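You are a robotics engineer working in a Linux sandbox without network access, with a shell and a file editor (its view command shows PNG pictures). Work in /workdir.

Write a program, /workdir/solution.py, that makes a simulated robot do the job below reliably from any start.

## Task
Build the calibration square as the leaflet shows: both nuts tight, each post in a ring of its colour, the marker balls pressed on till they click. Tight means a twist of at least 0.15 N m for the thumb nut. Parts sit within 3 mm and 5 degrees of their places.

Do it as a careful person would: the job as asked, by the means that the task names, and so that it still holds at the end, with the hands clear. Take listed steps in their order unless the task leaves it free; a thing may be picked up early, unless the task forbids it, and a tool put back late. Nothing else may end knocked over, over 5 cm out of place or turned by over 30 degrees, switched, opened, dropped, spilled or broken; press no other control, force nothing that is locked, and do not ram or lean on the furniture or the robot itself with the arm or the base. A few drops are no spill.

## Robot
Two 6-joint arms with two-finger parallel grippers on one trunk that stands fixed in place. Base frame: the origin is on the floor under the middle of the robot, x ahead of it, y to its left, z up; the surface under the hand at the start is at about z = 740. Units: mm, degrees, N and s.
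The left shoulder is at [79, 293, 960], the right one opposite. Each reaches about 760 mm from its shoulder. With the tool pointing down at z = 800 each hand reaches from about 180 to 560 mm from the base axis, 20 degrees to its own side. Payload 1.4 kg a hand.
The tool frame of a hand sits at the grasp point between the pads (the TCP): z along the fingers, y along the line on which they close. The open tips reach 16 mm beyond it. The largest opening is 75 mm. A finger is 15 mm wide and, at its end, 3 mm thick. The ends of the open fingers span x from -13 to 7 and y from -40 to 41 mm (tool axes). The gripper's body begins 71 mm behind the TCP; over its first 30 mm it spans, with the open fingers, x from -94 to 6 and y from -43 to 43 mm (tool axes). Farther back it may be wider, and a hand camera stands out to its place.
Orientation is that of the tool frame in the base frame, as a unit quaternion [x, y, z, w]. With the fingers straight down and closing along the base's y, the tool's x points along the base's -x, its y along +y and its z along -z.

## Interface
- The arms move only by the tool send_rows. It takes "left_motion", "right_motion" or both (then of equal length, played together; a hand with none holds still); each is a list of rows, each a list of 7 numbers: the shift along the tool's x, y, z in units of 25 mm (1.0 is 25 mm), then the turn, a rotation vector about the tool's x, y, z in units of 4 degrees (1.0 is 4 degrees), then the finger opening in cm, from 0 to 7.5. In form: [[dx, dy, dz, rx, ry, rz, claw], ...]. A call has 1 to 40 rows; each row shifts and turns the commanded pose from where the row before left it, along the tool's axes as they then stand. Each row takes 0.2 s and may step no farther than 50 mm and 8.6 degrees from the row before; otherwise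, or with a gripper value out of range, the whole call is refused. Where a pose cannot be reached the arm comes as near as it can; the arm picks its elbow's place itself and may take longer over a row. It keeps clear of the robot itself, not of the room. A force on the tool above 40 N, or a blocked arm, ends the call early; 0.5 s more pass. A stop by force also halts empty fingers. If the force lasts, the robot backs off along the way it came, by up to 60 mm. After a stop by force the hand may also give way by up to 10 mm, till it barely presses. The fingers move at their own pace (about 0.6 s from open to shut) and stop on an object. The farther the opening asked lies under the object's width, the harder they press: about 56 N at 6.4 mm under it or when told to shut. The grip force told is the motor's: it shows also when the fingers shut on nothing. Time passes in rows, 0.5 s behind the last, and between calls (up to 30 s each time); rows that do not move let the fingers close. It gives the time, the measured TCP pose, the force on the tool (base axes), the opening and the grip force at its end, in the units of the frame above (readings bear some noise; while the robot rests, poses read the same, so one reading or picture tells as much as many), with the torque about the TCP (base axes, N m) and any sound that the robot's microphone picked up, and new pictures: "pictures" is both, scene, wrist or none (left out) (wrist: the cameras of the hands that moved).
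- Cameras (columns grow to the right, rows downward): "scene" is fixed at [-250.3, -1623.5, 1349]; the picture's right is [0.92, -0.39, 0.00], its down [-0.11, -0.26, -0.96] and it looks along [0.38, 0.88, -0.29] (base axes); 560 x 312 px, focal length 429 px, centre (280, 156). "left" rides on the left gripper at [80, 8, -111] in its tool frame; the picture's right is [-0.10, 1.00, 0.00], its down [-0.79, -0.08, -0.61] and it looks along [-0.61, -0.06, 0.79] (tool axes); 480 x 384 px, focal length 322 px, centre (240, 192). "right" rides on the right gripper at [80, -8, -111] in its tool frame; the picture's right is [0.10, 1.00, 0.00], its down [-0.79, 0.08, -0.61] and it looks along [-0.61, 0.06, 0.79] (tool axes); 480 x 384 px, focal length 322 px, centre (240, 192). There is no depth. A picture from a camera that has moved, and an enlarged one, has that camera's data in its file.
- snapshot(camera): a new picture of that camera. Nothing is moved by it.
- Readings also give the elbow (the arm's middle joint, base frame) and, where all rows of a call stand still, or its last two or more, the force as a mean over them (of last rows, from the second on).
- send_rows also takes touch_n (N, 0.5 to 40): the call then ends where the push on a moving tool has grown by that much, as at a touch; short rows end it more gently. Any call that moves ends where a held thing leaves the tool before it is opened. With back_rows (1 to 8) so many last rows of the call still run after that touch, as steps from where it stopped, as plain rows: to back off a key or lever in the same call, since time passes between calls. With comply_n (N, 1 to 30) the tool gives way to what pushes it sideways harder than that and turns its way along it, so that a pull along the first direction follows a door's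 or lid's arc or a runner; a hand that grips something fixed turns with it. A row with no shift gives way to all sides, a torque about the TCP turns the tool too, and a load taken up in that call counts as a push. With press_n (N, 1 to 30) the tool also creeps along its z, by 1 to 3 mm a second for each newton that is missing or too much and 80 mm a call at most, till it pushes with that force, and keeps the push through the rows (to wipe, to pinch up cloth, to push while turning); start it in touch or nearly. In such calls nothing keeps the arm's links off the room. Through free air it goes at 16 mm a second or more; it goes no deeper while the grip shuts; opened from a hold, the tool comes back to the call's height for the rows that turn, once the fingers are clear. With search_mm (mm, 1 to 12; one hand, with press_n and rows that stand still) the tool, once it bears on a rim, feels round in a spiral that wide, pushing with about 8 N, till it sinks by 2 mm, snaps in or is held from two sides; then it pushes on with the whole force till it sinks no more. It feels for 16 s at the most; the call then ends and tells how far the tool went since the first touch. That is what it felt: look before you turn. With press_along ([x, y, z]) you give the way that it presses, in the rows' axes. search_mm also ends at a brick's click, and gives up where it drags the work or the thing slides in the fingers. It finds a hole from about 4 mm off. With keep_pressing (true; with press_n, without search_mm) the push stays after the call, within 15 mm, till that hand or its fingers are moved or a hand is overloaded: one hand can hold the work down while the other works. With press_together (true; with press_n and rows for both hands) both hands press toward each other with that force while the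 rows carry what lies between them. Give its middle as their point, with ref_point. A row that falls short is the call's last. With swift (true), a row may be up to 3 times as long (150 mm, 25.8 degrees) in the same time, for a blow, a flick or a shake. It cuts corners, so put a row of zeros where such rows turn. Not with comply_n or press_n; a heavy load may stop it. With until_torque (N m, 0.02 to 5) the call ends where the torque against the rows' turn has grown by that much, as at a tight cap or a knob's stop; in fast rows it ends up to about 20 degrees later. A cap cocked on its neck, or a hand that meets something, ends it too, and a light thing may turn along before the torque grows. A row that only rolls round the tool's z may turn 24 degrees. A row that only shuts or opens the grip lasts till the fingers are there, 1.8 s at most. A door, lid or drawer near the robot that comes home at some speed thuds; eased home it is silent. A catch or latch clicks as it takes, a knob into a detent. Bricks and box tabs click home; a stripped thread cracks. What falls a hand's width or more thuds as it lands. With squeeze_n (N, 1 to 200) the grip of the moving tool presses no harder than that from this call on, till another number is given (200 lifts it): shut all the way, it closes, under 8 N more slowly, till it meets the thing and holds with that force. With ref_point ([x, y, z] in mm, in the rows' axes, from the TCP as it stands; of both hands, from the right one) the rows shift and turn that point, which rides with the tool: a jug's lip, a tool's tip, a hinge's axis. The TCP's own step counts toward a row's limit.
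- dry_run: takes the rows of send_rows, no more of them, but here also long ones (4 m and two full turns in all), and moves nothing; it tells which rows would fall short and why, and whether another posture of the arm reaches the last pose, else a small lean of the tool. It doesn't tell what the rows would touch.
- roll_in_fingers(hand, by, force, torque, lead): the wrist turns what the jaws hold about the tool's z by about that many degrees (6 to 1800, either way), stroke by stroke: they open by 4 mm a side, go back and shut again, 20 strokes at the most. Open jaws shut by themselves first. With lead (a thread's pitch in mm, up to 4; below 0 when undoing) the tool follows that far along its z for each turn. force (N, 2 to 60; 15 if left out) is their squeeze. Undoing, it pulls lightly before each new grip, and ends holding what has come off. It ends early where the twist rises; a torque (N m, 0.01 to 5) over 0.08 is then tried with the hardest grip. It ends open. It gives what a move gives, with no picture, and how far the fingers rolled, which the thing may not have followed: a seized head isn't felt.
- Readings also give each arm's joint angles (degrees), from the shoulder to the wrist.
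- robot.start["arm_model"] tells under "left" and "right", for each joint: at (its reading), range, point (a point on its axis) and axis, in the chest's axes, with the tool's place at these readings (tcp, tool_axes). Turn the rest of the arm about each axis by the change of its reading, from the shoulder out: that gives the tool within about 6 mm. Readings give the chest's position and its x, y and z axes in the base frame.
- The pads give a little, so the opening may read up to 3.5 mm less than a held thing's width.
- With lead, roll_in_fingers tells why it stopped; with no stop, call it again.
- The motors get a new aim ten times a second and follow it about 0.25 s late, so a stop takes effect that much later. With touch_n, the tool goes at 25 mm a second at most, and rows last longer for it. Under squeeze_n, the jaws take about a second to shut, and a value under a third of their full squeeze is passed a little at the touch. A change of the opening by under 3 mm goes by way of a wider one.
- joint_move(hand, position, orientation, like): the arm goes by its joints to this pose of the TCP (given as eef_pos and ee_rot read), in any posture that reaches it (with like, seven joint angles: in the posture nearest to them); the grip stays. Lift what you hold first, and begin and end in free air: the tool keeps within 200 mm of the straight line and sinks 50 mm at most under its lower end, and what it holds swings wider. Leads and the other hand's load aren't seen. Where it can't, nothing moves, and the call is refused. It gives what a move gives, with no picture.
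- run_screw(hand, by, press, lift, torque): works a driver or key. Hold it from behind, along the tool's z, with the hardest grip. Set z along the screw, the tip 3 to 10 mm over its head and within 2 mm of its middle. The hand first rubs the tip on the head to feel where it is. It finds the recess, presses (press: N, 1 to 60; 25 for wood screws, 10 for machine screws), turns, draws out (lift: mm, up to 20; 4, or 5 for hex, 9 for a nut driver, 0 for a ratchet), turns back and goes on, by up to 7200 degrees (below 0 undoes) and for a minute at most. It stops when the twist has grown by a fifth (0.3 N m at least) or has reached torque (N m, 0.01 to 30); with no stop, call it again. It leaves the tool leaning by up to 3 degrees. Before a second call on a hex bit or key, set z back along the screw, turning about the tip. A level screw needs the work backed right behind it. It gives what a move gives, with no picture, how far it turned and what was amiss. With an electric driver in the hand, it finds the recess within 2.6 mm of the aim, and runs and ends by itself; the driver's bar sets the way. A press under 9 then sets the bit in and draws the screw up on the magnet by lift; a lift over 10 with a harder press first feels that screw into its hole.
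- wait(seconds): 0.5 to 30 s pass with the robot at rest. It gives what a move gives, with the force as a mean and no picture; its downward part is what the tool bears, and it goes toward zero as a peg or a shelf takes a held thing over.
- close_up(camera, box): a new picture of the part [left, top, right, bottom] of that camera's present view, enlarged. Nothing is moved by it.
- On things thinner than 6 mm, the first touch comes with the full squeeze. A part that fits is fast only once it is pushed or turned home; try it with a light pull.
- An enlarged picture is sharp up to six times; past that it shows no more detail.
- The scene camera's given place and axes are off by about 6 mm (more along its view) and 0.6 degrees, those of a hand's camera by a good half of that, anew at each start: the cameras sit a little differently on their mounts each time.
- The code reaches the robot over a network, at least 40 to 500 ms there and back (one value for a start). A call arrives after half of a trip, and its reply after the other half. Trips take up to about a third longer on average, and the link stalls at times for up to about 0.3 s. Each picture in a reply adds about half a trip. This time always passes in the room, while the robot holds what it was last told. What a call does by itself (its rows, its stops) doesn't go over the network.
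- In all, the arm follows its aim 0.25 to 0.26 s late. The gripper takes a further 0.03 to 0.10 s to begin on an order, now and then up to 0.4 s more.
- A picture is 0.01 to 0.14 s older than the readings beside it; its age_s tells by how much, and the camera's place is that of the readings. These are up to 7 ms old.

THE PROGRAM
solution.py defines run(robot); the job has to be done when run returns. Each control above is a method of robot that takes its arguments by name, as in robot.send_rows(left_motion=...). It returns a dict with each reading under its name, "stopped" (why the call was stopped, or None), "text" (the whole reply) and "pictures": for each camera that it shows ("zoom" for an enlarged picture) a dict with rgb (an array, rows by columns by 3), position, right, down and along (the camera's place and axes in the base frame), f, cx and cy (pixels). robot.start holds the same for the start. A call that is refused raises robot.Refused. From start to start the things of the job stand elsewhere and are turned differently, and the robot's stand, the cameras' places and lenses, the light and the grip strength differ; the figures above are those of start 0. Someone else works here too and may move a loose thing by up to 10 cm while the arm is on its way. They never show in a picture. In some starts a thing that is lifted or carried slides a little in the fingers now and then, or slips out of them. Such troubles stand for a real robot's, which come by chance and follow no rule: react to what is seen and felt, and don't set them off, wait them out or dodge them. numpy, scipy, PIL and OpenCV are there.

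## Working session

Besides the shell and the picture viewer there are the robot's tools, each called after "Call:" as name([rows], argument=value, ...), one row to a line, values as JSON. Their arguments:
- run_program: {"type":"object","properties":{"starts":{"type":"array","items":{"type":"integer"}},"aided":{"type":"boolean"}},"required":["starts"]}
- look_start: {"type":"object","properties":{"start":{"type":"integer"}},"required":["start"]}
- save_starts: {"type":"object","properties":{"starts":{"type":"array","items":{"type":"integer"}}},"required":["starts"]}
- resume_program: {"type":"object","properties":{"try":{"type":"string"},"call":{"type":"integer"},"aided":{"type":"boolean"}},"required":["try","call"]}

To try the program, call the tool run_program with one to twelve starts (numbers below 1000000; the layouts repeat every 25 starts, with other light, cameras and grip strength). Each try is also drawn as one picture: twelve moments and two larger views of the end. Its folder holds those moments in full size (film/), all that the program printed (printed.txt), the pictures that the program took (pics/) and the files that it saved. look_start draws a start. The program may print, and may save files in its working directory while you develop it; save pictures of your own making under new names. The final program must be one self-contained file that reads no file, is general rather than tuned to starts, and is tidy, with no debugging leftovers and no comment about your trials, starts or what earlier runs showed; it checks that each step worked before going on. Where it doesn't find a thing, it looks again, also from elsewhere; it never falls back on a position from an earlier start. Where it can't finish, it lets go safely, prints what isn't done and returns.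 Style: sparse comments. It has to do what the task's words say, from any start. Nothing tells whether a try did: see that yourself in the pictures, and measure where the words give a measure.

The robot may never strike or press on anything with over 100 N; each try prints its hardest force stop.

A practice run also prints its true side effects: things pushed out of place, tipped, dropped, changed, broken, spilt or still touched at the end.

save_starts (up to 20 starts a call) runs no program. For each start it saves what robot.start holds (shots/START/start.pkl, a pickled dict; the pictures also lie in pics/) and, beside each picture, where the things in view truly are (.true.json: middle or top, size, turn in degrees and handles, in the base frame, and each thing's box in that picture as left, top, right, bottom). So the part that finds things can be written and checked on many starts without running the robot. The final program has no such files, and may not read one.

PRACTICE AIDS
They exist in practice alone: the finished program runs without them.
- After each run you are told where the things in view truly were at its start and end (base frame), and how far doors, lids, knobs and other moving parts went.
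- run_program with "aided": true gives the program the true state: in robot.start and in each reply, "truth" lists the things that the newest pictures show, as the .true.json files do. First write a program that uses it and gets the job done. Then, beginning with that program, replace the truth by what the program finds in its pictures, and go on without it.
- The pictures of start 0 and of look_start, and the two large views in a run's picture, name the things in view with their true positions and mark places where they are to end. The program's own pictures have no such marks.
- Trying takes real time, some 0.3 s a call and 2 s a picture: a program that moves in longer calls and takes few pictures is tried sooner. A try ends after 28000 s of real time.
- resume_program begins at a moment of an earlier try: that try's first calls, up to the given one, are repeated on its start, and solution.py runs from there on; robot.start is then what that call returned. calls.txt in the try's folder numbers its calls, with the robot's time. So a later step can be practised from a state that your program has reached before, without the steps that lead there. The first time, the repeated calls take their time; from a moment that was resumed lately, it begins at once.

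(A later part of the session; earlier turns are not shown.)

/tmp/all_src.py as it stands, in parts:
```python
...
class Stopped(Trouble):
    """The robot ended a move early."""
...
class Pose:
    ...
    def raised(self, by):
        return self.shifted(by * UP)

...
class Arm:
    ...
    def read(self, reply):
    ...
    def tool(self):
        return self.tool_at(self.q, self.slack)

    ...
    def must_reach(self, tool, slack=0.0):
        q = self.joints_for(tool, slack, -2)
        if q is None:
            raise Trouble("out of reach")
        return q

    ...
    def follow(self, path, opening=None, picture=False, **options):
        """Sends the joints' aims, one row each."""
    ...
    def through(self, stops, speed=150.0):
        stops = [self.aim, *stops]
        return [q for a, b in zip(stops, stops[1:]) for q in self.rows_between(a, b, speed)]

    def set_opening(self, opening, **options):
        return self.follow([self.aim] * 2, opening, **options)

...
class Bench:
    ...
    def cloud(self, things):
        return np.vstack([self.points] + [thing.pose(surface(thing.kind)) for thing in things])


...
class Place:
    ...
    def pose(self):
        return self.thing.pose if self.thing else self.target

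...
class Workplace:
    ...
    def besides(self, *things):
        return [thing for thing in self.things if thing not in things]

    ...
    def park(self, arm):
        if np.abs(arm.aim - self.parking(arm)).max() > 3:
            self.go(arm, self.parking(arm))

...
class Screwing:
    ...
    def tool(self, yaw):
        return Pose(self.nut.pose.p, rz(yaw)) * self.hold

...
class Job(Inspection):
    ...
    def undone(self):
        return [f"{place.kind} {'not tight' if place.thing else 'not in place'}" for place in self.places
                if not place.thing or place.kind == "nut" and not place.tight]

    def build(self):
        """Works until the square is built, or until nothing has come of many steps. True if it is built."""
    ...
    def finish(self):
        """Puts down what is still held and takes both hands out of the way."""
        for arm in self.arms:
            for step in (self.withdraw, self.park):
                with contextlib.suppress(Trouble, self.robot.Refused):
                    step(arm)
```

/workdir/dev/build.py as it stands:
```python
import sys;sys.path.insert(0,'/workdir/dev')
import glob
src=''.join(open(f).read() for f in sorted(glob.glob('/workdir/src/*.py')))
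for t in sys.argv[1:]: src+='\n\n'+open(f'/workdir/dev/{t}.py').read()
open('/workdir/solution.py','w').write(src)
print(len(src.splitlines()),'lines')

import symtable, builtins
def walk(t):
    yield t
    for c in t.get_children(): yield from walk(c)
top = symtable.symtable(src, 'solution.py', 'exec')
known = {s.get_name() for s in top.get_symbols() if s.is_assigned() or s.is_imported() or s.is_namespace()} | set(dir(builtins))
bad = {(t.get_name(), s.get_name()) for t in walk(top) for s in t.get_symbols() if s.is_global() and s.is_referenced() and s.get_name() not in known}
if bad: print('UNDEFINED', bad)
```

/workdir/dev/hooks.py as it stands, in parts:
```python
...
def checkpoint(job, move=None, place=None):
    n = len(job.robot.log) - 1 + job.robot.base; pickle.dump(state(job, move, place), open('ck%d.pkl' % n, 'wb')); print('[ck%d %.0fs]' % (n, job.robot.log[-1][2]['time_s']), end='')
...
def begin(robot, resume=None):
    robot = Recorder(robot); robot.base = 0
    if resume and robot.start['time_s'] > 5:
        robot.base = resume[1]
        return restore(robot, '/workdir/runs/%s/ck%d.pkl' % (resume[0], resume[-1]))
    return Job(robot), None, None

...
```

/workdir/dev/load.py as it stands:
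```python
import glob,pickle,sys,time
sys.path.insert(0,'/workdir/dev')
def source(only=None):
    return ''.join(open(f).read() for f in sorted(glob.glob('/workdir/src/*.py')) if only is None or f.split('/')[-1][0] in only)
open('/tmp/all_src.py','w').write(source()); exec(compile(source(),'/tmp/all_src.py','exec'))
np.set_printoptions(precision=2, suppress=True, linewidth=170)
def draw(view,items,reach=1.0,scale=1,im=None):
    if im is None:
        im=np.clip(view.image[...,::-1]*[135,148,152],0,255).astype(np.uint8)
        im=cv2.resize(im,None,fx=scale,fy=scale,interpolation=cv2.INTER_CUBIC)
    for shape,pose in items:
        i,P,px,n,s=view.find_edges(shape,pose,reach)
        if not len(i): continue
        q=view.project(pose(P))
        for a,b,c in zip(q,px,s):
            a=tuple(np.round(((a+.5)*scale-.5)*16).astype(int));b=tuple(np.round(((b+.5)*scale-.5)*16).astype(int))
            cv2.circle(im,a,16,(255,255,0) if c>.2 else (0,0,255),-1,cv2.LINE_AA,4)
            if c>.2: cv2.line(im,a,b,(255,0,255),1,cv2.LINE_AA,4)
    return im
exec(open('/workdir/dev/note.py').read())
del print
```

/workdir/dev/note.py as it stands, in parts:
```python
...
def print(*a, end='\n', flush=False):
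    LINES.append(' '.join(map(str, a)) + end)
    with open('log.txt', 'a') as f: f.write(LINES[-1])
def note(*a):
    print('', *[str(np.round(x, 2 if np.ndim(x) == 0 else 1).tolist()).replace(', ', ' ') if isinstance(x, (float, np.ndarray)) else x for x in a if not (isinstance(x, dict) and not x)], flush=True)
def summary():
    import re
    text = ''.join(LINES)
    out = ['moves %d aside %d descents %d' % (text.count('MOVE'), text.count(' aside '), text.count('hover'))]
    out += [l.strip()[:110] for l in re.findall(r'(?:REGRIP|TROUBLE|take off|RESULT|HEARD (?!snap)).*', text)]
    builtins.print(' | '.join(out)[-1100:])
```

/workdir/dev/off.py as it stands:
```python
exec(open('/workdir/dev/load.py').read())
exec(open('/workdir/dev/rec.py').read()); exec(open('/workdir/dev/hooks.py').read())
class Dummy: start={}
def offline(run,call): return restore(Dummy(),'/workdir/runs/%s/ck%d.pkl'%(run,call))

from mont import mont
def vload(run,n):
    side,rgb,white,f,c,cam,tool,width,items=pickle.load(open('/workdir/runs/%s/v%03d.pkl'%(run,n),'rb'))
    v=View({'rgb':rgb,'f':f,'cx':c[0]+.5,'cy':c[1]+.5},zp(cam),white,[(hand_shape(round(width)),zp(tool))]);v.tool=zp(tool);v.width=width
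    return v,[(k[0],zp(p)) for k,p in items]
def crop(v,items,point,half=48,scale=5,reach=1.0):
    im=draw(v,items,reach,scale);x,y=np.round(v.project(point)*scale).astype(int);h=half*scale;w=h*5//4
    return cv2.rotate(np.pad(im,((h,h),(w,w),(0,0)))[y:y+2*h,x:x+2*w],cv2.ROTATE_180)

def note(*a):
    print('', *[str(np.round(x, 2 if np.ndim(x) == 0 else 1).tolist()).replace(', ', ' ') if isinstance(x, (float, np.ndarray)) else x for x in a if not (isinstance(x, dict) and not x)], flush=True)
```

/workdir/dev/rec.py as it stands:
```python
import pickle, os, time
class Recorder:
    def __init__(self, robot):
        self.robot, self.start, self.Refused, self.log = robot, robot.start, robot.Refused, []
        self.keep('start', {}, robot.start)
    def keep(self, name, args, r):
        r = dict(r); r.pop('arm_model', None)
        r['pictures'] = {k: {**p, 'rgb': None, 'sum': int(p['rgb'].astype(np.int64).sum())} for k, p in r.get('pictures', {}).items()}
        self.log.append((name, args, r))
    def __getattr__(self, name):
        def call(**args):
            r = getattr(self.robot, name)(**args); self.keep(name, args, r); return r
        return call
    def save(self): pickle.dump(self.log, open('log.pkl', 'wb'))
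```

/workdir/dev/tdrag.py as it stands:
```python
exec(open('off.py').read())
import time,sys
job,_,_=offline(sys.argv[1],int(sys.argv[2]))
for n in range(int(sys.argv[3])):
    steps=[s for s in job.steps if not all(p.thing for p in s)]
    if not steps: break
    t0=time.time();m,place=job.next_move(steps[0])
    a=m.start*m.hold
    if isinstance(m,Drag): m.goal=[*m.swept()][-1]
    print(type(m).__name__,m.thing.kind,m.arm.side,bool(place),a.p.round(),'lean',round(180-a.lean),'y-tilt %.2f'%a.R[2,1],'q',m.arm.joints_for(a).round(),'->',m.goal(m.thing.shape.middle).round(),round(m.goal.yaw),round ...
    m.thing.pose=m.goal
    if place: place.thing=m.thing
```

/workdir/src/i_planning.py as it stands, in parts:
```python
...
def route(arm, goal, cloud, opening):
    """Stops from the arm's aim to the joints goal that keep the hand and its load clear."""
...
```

```bash
cd /workdir/dev; python - <<'E'
import json,glob,numpy as np
for s in range(20):
    T={}
    for f in glob.glob('/workdir/shots/%d/pics/*.true.json'%s):
        for t in json.load(open(f))['things']:
            p=t.get('centre')
            if p: T[(t['name'],tuple(np.round(p,-1)))]=p
    r=sorted([(round(min(np.hypot(p[0]-60,p[1]-y) for y in (300,-300))),k[0][:16],[round(x) for x in p[:2]]) for k,p in T.items() if any(w in k[0] for w in ('post','ball','nut','level',' arm','corner'))],reverse=True)
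    print(s,len(r),r[:3])
E
cat plan1.py; ls cache* 
```

```text
0 16 [(520, 'long arm', [500, 22]), (497, 'marker ball', [531, -142]), (462, 'tall gold post', [516, -377])]
1 16 [(545, 'thumb nut', [534, 32]), (515, 'short red post', [573, -341]), (506, 'spirit level', [546, 158])]
2 16 [(609, 'thumb nut', [645, 132]), (597, 'short red post', [609, -534]), (591, 'thumb nut', [647, 228])]
3 16 [(577, 'short red post', [635, -344]), (542, 'marker ball', [600, -253]), (523, 'marker ball', [545, -104])]
4 16 [(577, 'long arm', [560, -12]), (547, 'thumb nut', [607, 295]), (535, 'tall gold post', [594, -333])]
5 16 [(648, 'marker ball', [705, -360]), (568, 'long arm', [561, -32]), (561, 'short red post', [566, -543])]
6 16 [(628, 'marker ball', [663, -476]), (566, 'short red post', [619, -389]), (553, 'thumb nut', [537, 21])]
7 16 [(522, 'thumb nut', [541, -98]), (509, 'long arm', [507, 56]), (506, 'short arm', [560, 220])]
8 16 [(539, 'corner piece', [563, 105]), (537, 'tall gold post', [590, -385]), (533, 'tall gold post', [591, -340])]
9 15 [(565, 'short red post', [625, -307]), (537, 'short red post', [594, -242]), (537, 'marker ball', [594, -358])]
10 16 [(621, 'short red post', [672, -195]), (531, 'long arm', [514, 24]), (504, 'medium blue post', [557, -217])]
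11 16 [(643, 'marker ball', [700, -365]), (618, 'short red post', [644, 97]), (572, 'spirit level', [632, 291])]
12 16 [(570, 'marker ball', [564, -34]), (533, 'spirit level', [592, 325]), (522, 'medium blue post', [581, -262])]
13 16 [(547, 'marker ball', [607, -297]), (532, 'long arm', [540, -71]), (481, 'spirit level', [455, -25])]
14 16 [(560, 'marker ball', [619, -329]), (525, 'medium blue post', [567, -163]), (517, 'thumb nut', [566, 196])]
15 16 [(562, 'short red post', [621, -329]), (507, 'medium blue post', [564, -358]), (503, 'tall gold post', [553, -401])]
16 16 [(605, 'thumb nut', [618, -66]), (520, 'long arm', [557, -146]), (506, 'marker ball', [529, -489])]
17 16 [(697, 'long arm', [696, 16]), (652, 'short red post', [708, -371]), (615, 'short arm', [673, 352])]
18 16 [(621, 'long arm', [622, 36]), (597, 'medium blue post', [656, -274]), (592, 'tall gold post', [652, -319])]
19 16 [(590, 'tall gold post', [631, -447]), (579, 'tall gold post', [630, -402]), (573, 'long arm', [623, -191])]
from replay import *
def job_for(st):
    class R: start=pickle.load(open(f'/workdir/shots/{st}/start.pkl','rb'))
    job=Job(R);E,T,B=pickle.load(open(f'/workdir/dev/cache_{st}.pkl','rb'))
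    for a,e in zip(job.arms,E): a.errors=e;a.aim=job.parking(a)
    job.things=[Thing(k,Pose(p,r)) for k,p,r in T]
    for t in job.things: settle(t)
    job.bench=Bench.__new__(Bench);job.bench.__dict__=B
    return job
def lift_of(arm,stops): return round(max(arm.tool_at(q).p[2] for q in stops))
if __name__=='__main__':
  for st in map(int,sys.argv[1:]):
    job=job_for(st);t0=time.time();job.choose_site();print(st,'site %.1fs'%(time.time()-t0));n=0;out=[]
    try:
      for step in job.steps:
        while any(not p.thing for p in step):
            n+=1
            if n>32: raise Trouble('loop')
            m,place=job.next_move(step);arm=m.arm;a=m.start*m.hold;b=m.goal*m.hold
            q=arm.must_reach(a.raised(m.rise));s1=route(arm,q,job.bench.cloud(job.things),m.width+12);arm.aim=q;arm.held,arm.grip=m.thing,m.hold.inverse
            q=arm.must_reach(b.raised(m.rise));s2=route(arm,q,job.bench.cloud(job.besides(m.thing)),m.width);arm.aim=q;arm.held=None
            m.thing.pose=m.goal
            if place: place.thing=m.thing
            out.append('%s%s:%s t%d c%.1f'%('' if place else '*',m.thing.kind.replace(' ','')[:5],arm.side[0],180-a.lean+.5,m.cost))
    except Trouble as e: out.append(repr(e))
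    print(' | '.join(out),'%.0fs'%(time.time()-t0))
cache_0.pkl
cache_1.pkl
cache_13.pkl
cache_17.pkl
cache_2.pkl
cache_3.pkl
cache_4.pkl
cache_6.pkl
```

```bash
cd /workdir/dev; python tdrag.py 048_start67 198 30; python - <<'E'
exec(open('off.py').read())
job,_,_=offline('048_start67',198)
for t in job.loose: print(t.kind,t.pose.p.round(),round(t.pose.lean),round(t.floor))
from surv import show as sh
cv2.imwrite('/workdir/pics/m0.png',sh(job.bench,job.things))
E
```

```text
Move long arm left False [617.  89. 764.] lean 33 y-tilt -0.00 q [-17.  73.  41.  41.  22.  41.] -> [560. 340. 750.] 90 4.01 1s
Move long arm left True [560. 297. 759.] lean 0 y-tilt 0.00 q [  5.  64.  57.  59.   0. -83.] -> [369.  17. 750.] -90 0.13 0s
Move nut left True [503. 279. 761.] lean 0 y-tilt 0.00 q [-3. 60. 65. 55.  0.  0.] -> [370. 108. 773.] -30 0.0 0s
Move nut left True [471. 437. 761.] lean 0 y-tilt -0.00 q [19. 57. 70. 52. -0. -7.] -> [423. 159. 773.] -31 0.02 0s
Move level left True [456. 352. 767.] lean 0 y-tilt 0.00 q [ 2. 45. 91. 43. -0. 58.] -> [369.  13. 762.] -90 0.11 0s
Move level left True [419. 239. 767.] lean 12 y-tilt 0.00 q [-10.  34. 112.  22.  -2.  -7.] -> [516. 158. 762.] -1 0.23 0s
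Move gold post right True [ 561. -209.  778.] lean 24 y-tilt 0.00 q [ 10.  52.  76.  30.  -7. -15.] -> [370. 160. 788.] 60 0.88 0s
Move blue post right True [ 519. -128.  779.] lean 0 y-tilt 0.00 q [ 26.  61.  58.  62.   0. -86.] -> [369. -40. 778.] 45 0.39 0s
Move red post right True [ 396. -367.  771.] lean 0 y-tilt 0.00 q [-11.  40. 101.  41.   1.   5.] -> [369. -90. 768.] 30 0.26 0s
Move blue post right False [ 523. -230.  778.] lean 0 y-tilt -0.00 q [ 4. 57. 66. 58.  0. 79.] -> [440. -60. 768.] 75 0.37 1s
Move blue post left True [440. -59. 771.] lean 0 y-tilt 0.00 q [-39.  68.  47.  65.   1. -96.] -> [466. 159. 777.] -16 0.58 0s
Move gold post right False [ 540. -168.  779.] lean 12 y-tilt 0.00 q [15. 61. 58. 51.  0.  1.] -> [440. -60. 780.] 30 0.46 0s
Move gold post left True [439. -59. 771.] lean 24 y-tilt 0.00 q [-44.  54.  75.  27.   1.   4.] -> [566. 158. 789.] -16 0.83 0s
Move red post right False [ 708. -372.  770.] lean 45 y-tilt -0.00 q [-6. 73. 46. 17. -1. -0.] -> [ 400. -360.  760.] -15 2.47 0s
Move red post right True [ 401. -360.  771.] lean 0 y-tilt 0.00 q [-10.  41. 100.  42.   1.   6.] -> [370.  65. 768.] -30 0.33 0s
Move ball right True [550. -26. 766.] lean 24 y-tilt 0.00 q [29. 67. 51. 40. -3. -6.] -> [369. -40. 813.] 45 0.59 1s
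Move ball left True [514.  93. 766.] lean 0 y-tilt -0.00 q [-30.  65.  54.  61.   0.  81.] -> [466. 159. 813.] -16 0.08 0s
Move ball left True [435.   8. 767.] lean 0 y-tilt 0.00 q [-35.  66.  51.  63.   1. -34.] -> [370.  65. 795.] -30 0.04 0s
Move ball right True [ 481. -361.  767.] lean 0 y-tilt 0.00 q [-7. 57. 70. 55.  1. -6.] -> [369. -90. 795.] 30 0.01 0s
Move ball right True [ 448. -279.  774.] lean 24 y-tilt 0.00 q [  3.  31. 117.   9.  -1.  -3.] -> [370. 160. 835.] 60 0.68 0s
Move ball right False [ 655. -170.  765.] lean 33 y-tilt 0.00 q [12. 72. 42. 34. -3. -4.] -> [460.   0. 754.] 75 1.37 0s
Move ball left True [457.   1. 766.] lean 24 y-tilt 0.00 q [-38.  49.  85.  21.  -3.  -5.] -> [566. 158. 835.] -16 0.58 0s
ball [434.   8. 740.] 0 740
blue post [ 523. -229.  748.] 0 748
blue post [ 520. -129.  748.] 0 748
ball [514.  94. 740.] 0 740
ball [552. -24. 740.] 0 740
nut [502. 279. 740.] 0 740
ball [ 481. -361.  740.] 0 740
red post [ 396. -367.  740.] 0 740
gold post [ 562. -208.  748.] 0 748
level [421. 239. 740.] 0 740
ball [ 659. -169.  740.] 0 740
red post [ 711. -372.  740.] 0 740
level [456. 353. 740.] 0 740
ball [ 451. -278.  748.] 0 748
nut [470. 436. 740.] 0 740
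gold post [ 541. -168.  748.] 0 748
long arm [590. 137. 740.] 0 740
```

View /workdir/pics/m0.png

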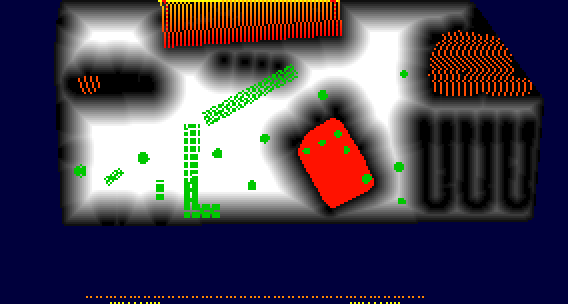

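```bash
cd /workdir/runs; for d in 03[0-9]_* 04[0-9]_*; do grep -h -B2 -A3 "TROUBLE\|REGRIP" $d/log.txt 2>/dev/null | grep -o "TROUBLE.*\|REGRIP.*\|found .*" | cut -c1-90 | head -8 | sed "s/^/$d /"; done | grep -v "start67\|start18\|041_\|042_\|04[4-7]_" | head -90
```

```text
033_start0 TROUBLE: cannot find a ball
033_start0 TROUBLE: cannot find a ball
033_start0 TROUBLE: cannot find a red post
033_start0 TROUBLE: cannot find a ball
033_start0 TROUBLE: cannot find a ball
033_start0 TROUBLE: cannot find a level
033_start0 found blue post [354.8 166.7 747.5] 18.18 0.0 6
033_start0 TROUBLE: cannot find a blue post
033_start2 TROUBLE: the nut is not where it should be
033_start2 found nut [572.9 239.4 740.0] 1.48 0.0 2
033_start2 TROUBLE: the nut is not where it should be
033_start3 TROUBLE: out of reach
033_start3 TROUBLE: cannot find a nut
033_start3 TROUBLE: cannot find a nut
033_start3 TROUBLE: cannot find a nut
033_start3 TROUBLE: cannot find a nut
033_start3 TROUBLE: cannot find a nut
033_start3 TROUBLE: cannot find a nut
033_start3 TROUBLE: cannot find a nut
033_start4 TROUBLE: cannot see the long arm in the fingers
033_start4 TROUBLE: the nut is not where it should be
033_start4 TROUBLE: the nut is not where it should be
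033_start4 TROUBLE: the blue post is not where it should be
033_start4 found blue post [590.8 -241.7 747.5] 1.49 0.0 2
033_start4 TROUBLE: cannot see the ball in the fingers
033_start4 found ball [316.8 37.8 746.9] 21.22 78.0 2
033_start4 TROUBLE: the blue post is not where it should be
035_start2 TROUBLE: the short arm does not go in
035_start2 TROUBLE: the nut is not where it should be
035_start2 found nut [639.5 226.9 740.0] 4.12 0.0 2
035_start2 TROUBLE: the blue post is not where it should be
035_start2 found blue post [602.2 -356.5 747.5] 22.03 0.0 4
035_start3 TROUBLE: the long arm does not go in
035_start3 TROUBLE: the blue post is not where it should be
035_start3 found blue post [519.4 -219.8 747.5] 11.67 0.0 12
035_start3 TROUBLE: the blue post is not where it should be
035_start3 found blue post [518.5 -218.8 747.5] -7.62 0.0 12
035_start3 TROUBLE: the blue post is not where it should be
035_start3 found blue post [519.2 -219.8 747.5] -8.13 0.0 12
035_start3 TROUBLE: the blue post is not where it should be
035_start4 TROUBLE: cannot see the long arm in the fingers
035_start4 TROUBLE: the blue post is not where it should be
035_start4 found blue post [547.8 -335.2 747.5] 8.7 0.0 5
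035_start4 TROUBLE: the short arm is not where it should be
035_start4 TROUBLE: cannot get hold of the ball
035_start4 TROUBLE: cannot get hold of the ball
035_start4 TROUBLE: cannot get hold of the ball
035_start4 TROUBLE: cannot get hold of the ball
036_start10 TROUBLE: the level is not where it should be 
036_start10 found level [444.9 64.6 740.0] 122.23 0.0 3
036_start13 TROUBLE: cannot see the blue post in the fingers 
036_start13 TROUBLE: cannot see the red post in the fingers 
036_start13 found red post [454.4 -157.0 746.5] -67.08 90.0 4
036_start17 TROUBLE: cannot get hold of the short arm 
036_start17 TROUBLE: cannot get hold of the short arm 
036_start17 TROUBLE: cannot get hold of the short arm 
036_start17 TROUBLE: cannot get hold of the short arm 
036_start17 TROUBLE: cannot get hold of the short arm 
036_start17 TROUBLE: cannot get hold of the short arm 
036_start17 TROUBLE: cannot get hold of the short arm 
036_start17 TROUBLE: cannot get hold of the short arm 
036_start5 TROUBLE: the short arm does not go in 
036_start5 TROUBLE: out of reach 
036_start5 TROUBLE: cannot get hold of the ball 
036_start5 TROUBLE: cannot get hold of the ball 
036_start5 TROUBLE: cannot get hold of the ball 
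036_start5 TROUBLE: cannot get hold of the ball 
036_start5 TROUBLE: cannot get hold of the ball 
036_start5 TROUBLE: cannot get hold of the ball 
036_start6 TROUBLE: cannot see the blue post in the fingers 
036_start6 TROUBLE: the blue post does not go in 
036_start6 TROUBLE: stopped in row 9 (right hand): the held thing left the tool; the commanded pose i
036_start6 found ball [332.0 -534.8 740.0] 4.13 0.0 2
036_start7 TROUBLE: cannot see the long arm in the fingers 
036_start7 TROUBLE: the short arm is not where it should be 
036_start7 found short arm [516.0 59.9 740.0] 73.98 0.0 2
036_start7 TROUBLE: out of reach 
036_start8 TROUBLE: out of reach 
036_start9 TROUBLE: stopped in row 9 (right hand): the held thing left the tool; the commanded pose i
036_start9 found ball [551.1 -165.0 740.0] 12.03 0.0 2
036_start9 TROUBLE: cannot find a red post 
036_start9 TROUBLE: cannot find a ball 
036_start9 TROUBLE: cannot find a red post 
036_start9 TROUBLE: cannot find a red post 
036_start9 TROUBLE: cannot find a red post 
036_start9 TROUBLE: cannot find a red post 
043_start25 TROUBLE: the long arm is not where it should be 
043_start25 found long arm [468.6 98.4 740.0] -101.34 0.0 3
043_start25 found gold post [301.1 -79.9 740.0] 46.19 0.0 3
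043_start25 TROUBLE: the gold post is not where it should be 
```

```bash
cd /workdir; cat src/f_arm.py; cat src/d_parts.py
```

```text
# ---------------------------------------------------------------- one arm

def finger_solids(side, width):
    def section(z, back, front, thick, thin):
        return [(x, side * (width / 2 + y), z) for x, y in ((back, 0), (front, 0), (front, thick), (back, thin))]
    kink = section(-8, -26, 6.5, 7, 5)
    return [Solid(section(16, -4.5, 6, 2.7, 2.7) + kink, None),
            Solid(kink + section(-45, -66, 7, 22.5, 12) + section(-72, -94, 7, 25, 20), None)]


@functools.lru_cache(maxsize=None)
def hand_shape(width):
    return Shape(finger_solids(1, width) + finger_solids(-1, width) + [box(-94, 7, 50, -98, -65, None)])


WRIST_SHAPE = Shape([Cylinder(34, -250, -95, None, (-44, 0)), box(-20, 104, 22, -138, -102, None)])


def eased(a, b, count):
    t = np.arange(1, count + 1) / count
    return list(a + (b - a) * (0.4 * t + 0.6 * t * t * (3 - 2 * t))[:, None])


class Arm:
    """Moves in the joints' readings; errors tell how the true arm differs from them."""

    # joint offsets, sag, shift and tilt of the base, shift and turn of the camera, play of the turret
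    USUAL = np.r_[0, 0.3, 0.4, 0, 0, 0, 0, 0.5, 0, 1.15, 0.85, -0.1, 0, 0, 0, 0, -0.9, 0, np.zeros(6), -0.11]
    SPREAD = np.r_[0.3, 0.5, 0.6, 3, 2, 3.5, 0.01, 0.3, 0.3, 0.4, 0.4, 0.15, 12, 6, 4, 0.2, 0.3, 0.01,
                   4, 4, 5, 0.3, 0.3, 0.3, 0.04]
    FRICTION = np.array([0.2, 0.6, 0.38, 0.27, 0.4, 0.3])
    STIFFNESS = np.array([80, 80, 80, 10, 10, 10.0])

    def __init__(self, robot, side):
        self.robot, self.side, self.sign = robot, side, 1 if side == "left" else -1
        self.base = np.array([60.0, 300 * self.sign, 960])
        self.errors = self.USUAL.copy()
        self.held, self.grip, self.clicked, self.failed_at = None, None, False, []
        self.bias, self.trials = np.zeros(6), 0
        self.read(robot.start)
        self.turret, self.slack = self.q[0], 0.0
        self.aim, self.command, self.opening = self.q, forward(self.base, self.q)[0], self.width
        picture = robot.start["pictures"][side]
        axes = np.array([picture["right"], picture["down"], picture["along"]]).T
        self.mount = self.command.inverse * Pose(picture["position"], Rotation.from_matrix(axes).as_matrix())
        self.white, self.lens = table_colour(picture["rgb"]), {**picture, "rgb": np.zeros_like(picture["rgb"])}

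    def read(self, reply):
        def reading(name):
            return np.array(reply[f"{self.side}_{name}"], float)
        j = reading("joint angles")
        q = np.array([-self.sign * j[0], j[1], j[3], j[4], self.sign * (90 - j[5]), -self.sign * j[6]])
        told = Pose(reading("eef_pos"), Rotation.from_quat(reading("ee_rot")).as_matrix())
        weights = np.repeat([10, 20], 3)
        q += np.linalg.lstsq(np.vstack([jacobian(self.base, q) * weights[:, None], 30 * np.eye(6)]),
                             np.r_[told.minus(forward(self.base, q)[0]) * weights, np.zeros(6)], rcond=None)[0]
        self.q, self.width, self.reply = q, float(reading("width")), reply
        self.force, self.moment = reading("ft_force"), reading("moment")
        self.clicked |= any(sound in str(reply.get("heard")) for sound in ("snap", "click"))
        if reply.get("heard"): note("HEARD", reply["heard"])

    def bend(self, q, slack, errors):
        return errors[:6] + errors[6:12] * gravity_levers(q) + np.eye(6)[0] * errors[24] * slack

    def stand(self, errors):
        return Pose(self.base + errors[12:15], rotation(errors[15:18]))

    def tool_at(self, q, slack=0.0, errors=None):
        errors = self.errors if errors is None else errors
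        return self.stand(errors) * forward(ORIGIN, q + self.bend(q, slack, errors))[0]

    def eye(self, errors=None):
        return self.mount.nudged((self.errors if errors is None else errors)[18:24])

    @property
    def tool(self):
        return self.tool_at(self.q, self.slack)

    def share_seen(self, tool, thing):
        """How much of a thing's edges the camera would see from a pose of the tool."""
        screens = [(hand_shape(round(self.width)), tool)] + ([(self.held.shape, tool * self.grip)] if self.held else [])
        view = View(self.lens, tool * self.eye(), 1, screens)
        points, *_, keep = thing.shape.edges(thing.pose.local(view.camera.p))
        return view.sees(thing.pose(points[keep])).mean()

    def joints_for(self, tool, slack=0.0, margin=0.0):
        q = inverse(ORIGIN, self.stand(self.errors).inverse * tool, margin >= 0)
        if q is None:
            return None
        q = q - self.bend(q, slack, self.errors)
        return q if np.all((q > LOWEST + margin) & (q < HIGHEST - margin)) else None

    def must_reach(self, tool, slack=0.0):
        q = self.joints_for(tool, slack, -2)
        if q is None:
            raise Trouble("out of reach")
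        return q

    def split(self, a, b):
        step = forward(ORIGIN, a)[0].minus(forward(ORIGIN, b)[0])
        if norm(step[:3]) < 48 and norm(step[3:]) < 8.4:
            return [b]
        return self.split(a, (a + b) / 2) + self.split((a + b) / 2, b)

    def follow(self, path, opening=None, picture=False, **options):
        """Sends the joints' aims, one row each."""
        self.opening = self.opening if opening is None else opening
        path = [q for a, b in zip([self.aim, *path], path) for q in self.split(a, b)]
        for first in range(0, len(path), 40):
            rows, command = [], self.command
            for q in path[first:first + 40]:
                step = command.inverse * forward(self.base, q)[0]
                shift, turn = step.p.round(1), turn_of(step.R).round(2)
                command = command * Pose(shift, rotation(turn))
                moved = np.clip(self.turret, q[0] - 0.35, q[0] + 0.35) - self.turret
                self.turret, self.slack = self.turret + moved, np.clip(self.slack + moved / 0.12, -1, 1)
                rows.append([*(shift / 25).tolist(), *(turn / 4).tolist(), float(np.clip(self.opening / 10, 0, 7.5))])
            shown = "wrist" if picture and first + 40 >= len(path) else "none"
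            reply = self.robot.send_rows(**{self.side + "_motion": rows}, pictures=shown, **options)
            self.command, self.aim = command, q
            self.read(reply)
            if reply["stopped"] or any("reach" in key for key in reply):
                self.resume()
                raise Stopped(reply["stopped"] or "out of reach")
        return reply

    def resume(self):
        """Sets the aim to where the arm stands."""
        self.aim, self.command = self.q, forward(self.base, self.q)[0]
        self.read(self.robot.joint_move(hand=self.side, position=self.command.p.tolist(),
                                        orientation=Rotation.from_matrix(self.command.R).as_quat().tolist(),
                                        like=list(self.reply[self.side + "_joint angles"])))

    def rows_between(self, a, b, speed=150.0):
        step = forward(ORIGIN, a)[0].minus(forward(ORIGIN, b)[0])
        turn = max(np.abs(b - a).max(), norm(step[3:]), 0.75 * np.abs((b - a) @ TURNS).sum())
        sweep = max(norm(step[:3]), 6.5 * abs(b[0] - a[0]))
        return eased(a, b, int(max(sweep / speed * 5, turn / 6)) + 1)

    def through(self, stops, speed=150.0):
        stops = [self.aim, *stops]
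        return [q for a, b in zip(stops, stops[1:]) for q in self.rows_between(a, b, speed)]

    def set_opening(self, opening, **options):
        return self.follow([self.aim] * 2, opening, **options)

    def yielding(self, q, downward, point=ORIGIN):
        """How far the joints give way to a downward force on a point of the tool."""
        levers = np.degrees(jacobian(self.base, q, forward(self.base, q)[0](point))[2])
        return -np.degrees(levers * downward / 1000 / self.STIFFNESS)

    def sag(self, q):
        weight, centre = WEIGHT.get(self.held and self.held.kind, (0, None))
        return self.yielding(q, weight, self.grip(centre)) if weight else 0.0

    def line(self, start, by, pace=8.0):
        """The joints along a straight shift, in rows of about pace mm."""
        return np.array([self.must_reach(start.shifted(shift), 1)
                         for shift in [ORIGIN] + eased(ORIGIN, by, int(norm(by) / pace) + 3)])

    def glide(self, stops, opening=None, speed=150.0, picture=False):
        self.bias, self.trials = np.zeros(6), 0
        path = self.through([q - self.sag(q) for q in stops], speed)
        return self.follow(path + path[-1:] * picture, opening, picture)

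    def approach(self, tool, rise, opening=None, picture=False):
        """Comes down on a pose with each joint moving one known way, and learns from what is left over."""
        line = self.line(tool.raised(rise), -rise * UP)
        travel = line[-1] - line[0]
        way = np.where(np.abs(travel) > 0.3, np.sign(travel), 1)
        aims = line + way * self.FRICTION + self.bias - self.sag(line[-1])
        start = aims[0] - way * (2 * self.FRICTION + np.maximum(0.8 - np.abs(travel), 0))
        reply = self.follow(self.through([start]) + [start, aims[0], *aims, aims[-1]], opening, picture)
        self.trials += 1
        self.bias = self.bias + np.clip(line[-1] - self.q, -2, 2) / min(self.trials, 2.5)
        return reply

    def relax(self):
        return self.follow(self.through([self.q]) + [self.q])

    def lift(self, height, picture=False):
        line = self.line(self.tool, height * UP, 10.0)
        travel = line[-1] - line[0]
        aims = line + np.sign(travel) * (np.abs(travel) > 0.3) * self.FRICTION - self.sag(line[-1])
        return self.follow(self.through([aims[0]]) + [*aims[1:], aims[-1]], picture=picture)

    def track(self, line, downward=0.0, creep=0.05):
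        """Aims for a curved path, each joint's led by its friction."""
        line = np.array(line)
        way = np.clip(np.gradient(line, axis=0) / creep, -1, 1)
        return list(line + way * self.FRICTION + [self.yielding(q, downward) for q in line])


# ---------------------------------------------------------------- the kit

DECK = 20.0
DOWEL, STUD, STUD_TOP, THREAD = 26.0, 52.0, 32.0, 25.5
SPIGOT, SOCKET, PIN = 10.0, 11.0, 7.0
RINGS = {"long arm": [(95, "red"), (200, "blue"), (250, "red")], "short arm": [(95, "blue"), (195, "gold")]}
POCKET, POCKET_DEPTH = {"long arm": 147.5, "short arm": 145.0}, 7.0
LENGTH = {"long arm": 270.0, "short arm": 215.0}
POST_TOP = {"red": 32.0, "blue": 50.0, "gold": 72.0}
WEIGHT = {"corner piece": (2.0, (15, 15, 7)), "long arm": (3.3, (155, 0, 10)), "short arm": (2.4, (126, 0, 10))}


def ring_marks(x, colour, ground):
    colour = colour.replace("gold", "gilt")
    return [oval((x, 0, DECK), 10.55, colour, ground), oval((x, 0, DECK), 5.0, "hole", colour)]


def corner_shape():
    solids = [box(-16, 16, 16, 0, DECK, None)]
    for yaw in (0, 90):
        solids.append(box(16, 72, 16, 0, 10, None, yaw=yaw))
        solids += [Cylinder(3, 10, top, None, rz(yaw)[:2, 0] * x) for x, top in ((DOWEL, 18), (STUD, STUD_TOP))]
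    tops = [strip(-15.8, 15.8, -15.8, 15.8, DECK, "steel", "any"), strip(15, 71.8, -15.8, 15.8, 10, "steel", "any"),
            strip(-15.8, 15.8, 15, 71.8, 10, "steel", "any")]
    return Shape(solids, tops + ring_marks(0, "gold", "steel"))


def arm_shape(kind):
    end, pocket = LENGTH[kind], POCKET[kind]
    marks = [mark for x, colour in RINGS[kind] for mark in ring_marks(x, colour, "dark")]
    marks += [strip(76, end - 4, y - 1.25, y + 1.25, DECK, "pale", "dark") for y in (-12.5, 12.5)]
    marks += [oval((x, 0, DECK), 3.55, "hole", "dark") for x in (DOWEL, STUD)]
    marks.append(strip(pocket - 22.7, pocket + 22.7, -8.7, 8.7, DECK, "hole", "dark"))
    return Shape([box(17, 73, 16, 10, DECK, "dark", 0.7), box(73, end, 16, 0, DECK, "dark", 0.7)], marks)


def post_shape(colour, body=Cylinder, prefix=""):
    top = POST_TOP[colour]
    return Shape([body(6.5, SPIGOT, top, prefix + colour, bevel=0.3), Cylinder(4, 0, SPIGOT, None),
                  Cylinder(2.5, top, top + PIN, None)], spin=0)


def ball_shape(colour):
    return Shape([Sphere(10.5, 17.5, colour), Cylinder(7, 0, 10, "dark", bevel=0.3)], spin=0)


SHAPES = {"corner piece": corner_shape(),
          "level": Shape([box(-22, 22, 8, 0, 18, "green", 1.3)], [oval((0, 0, 18), 5.85, "grey", "green", 3.45)], 180),
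          "nut": Shape([Cylinder(12.65, 4, 15, "gilt", bevel=0.3), Cylinder(7, 0, 4, None)], spin=30),
          "ball": ball_shape("pale"),
          **{kind: arm_shape(kind) for kind in RINGS},
          **{colour + " post": post_shape(colour) for colour in POST_TOP}}
SHADED = {**SHAPES, "ball": ball_shape("grey")}
HELD = {**SHADED, **{colour + " post": post_shape(colour, Rims, "shaded ") for colour in POST_TOP}}
SEATED = {**SHADED, **{colour + " post": Shape(post_shape(colour).solids + [Backdrop(11.2, SOCKET - 0.2, SOCKET, colour)], spin=0)
                       for colour in POST_TOP}}

# The ways a part can lie on the bench, upright first.
RESTS = {**{kind: [Pose()] for kind in SHAPES},
         "ball": [Pose(), Pose(10.5 * UP, ry(78)) * Pose(-17.5 * UP)],
         **{colour + " post": [Pose(), Pose(6.5 * UP, ry(90))] for colour in POST_TOP}}
```

```bash
cd /workdir; cat > dev/t_c.py <<'E'

import random
def run(robot):
    job, move, place = begin(robot, RESUME)
    rng = random.Random(int(robot.start['pictures']['scene']['rgb'].sum())) if not RESUME else None
    todo = [rng.choice(['level', 'nut', 'level', 'short arm']), rng.choice(['red post', 'blue post', 'gold post']), rng.choice(['ball', 'blue post', 'gold post'])] if rng else []
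    put = job.put
    def dropping(arm, goal, place):
        if arm.held.kind in todo and place:
            todo.remove(arm.held.kind)
            q = arm.must_reach((goal * arm.grip.inverse).raised(45))
            job.park(job.arms[arm is job.arms[0]])
            path = arm.through(route(arm, q, job.bench.cloud(job.besides(arm.held)), arm.width))
            cut = max(1, int(len(path) * rng.choice([0, 0.2, 0.5, 0.8])))
            arm.follow(path[:cut]); arm.follow(path[cut:cut + 3] or [arm.aim], arm.width + 8); arm.set_opening(0); arm.set_opening(0)
            note('LETFALL', arm.held.kind, arm.tool.p)
            raise Stopped('the held thing left the tool')
        return put(arm, goal, place)
    job.put = dropping
    try:
        done = job.build()
        checkpoint(job)
        note('RESULT', done, job.undone())
        job.finish()
    except Exception: print(traceback.format_exc()); builtins.print(traceback.format_exc()[-500:])
    finally: job.robot.save(); summary()
RESUME = None
E
cat dev/note.py; python dev/build.py rec note hooks t_c; cp -r src bak/src_2115
```

```text
import builtins
LINES = []
def print(*a, end='\n', flush=False):
    LINES.append(' '.join(map(str, a)) + end)
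    with open('log.txt', 'a') as f: f.write(LINES[-1])
def note(*a):
    print('', *[str(np.round(x, 2 if np.ndim(x) == 0 else 1).tolist()).replace(', ', ' ') if isinstance(x, (float, np.ndarray)) else x for x in a if not (isinstance(x, dict) and not x)], flush=True)
def summary():
    import re
    text = ''.join(LINES)
    out = ['moves %d aside %d descents %d' % (text.count('MOVE'), text.count(' aside '), text.count('hover'))]
    out += [l.strip()[:110] for l in re.findall(r'(?:REGRIP|TROUBLE|take off|RESULT|HEARD (?!snap)).*', text)]
    builtins.print(' | '.join(out)[-1100:])
2455 lines
```

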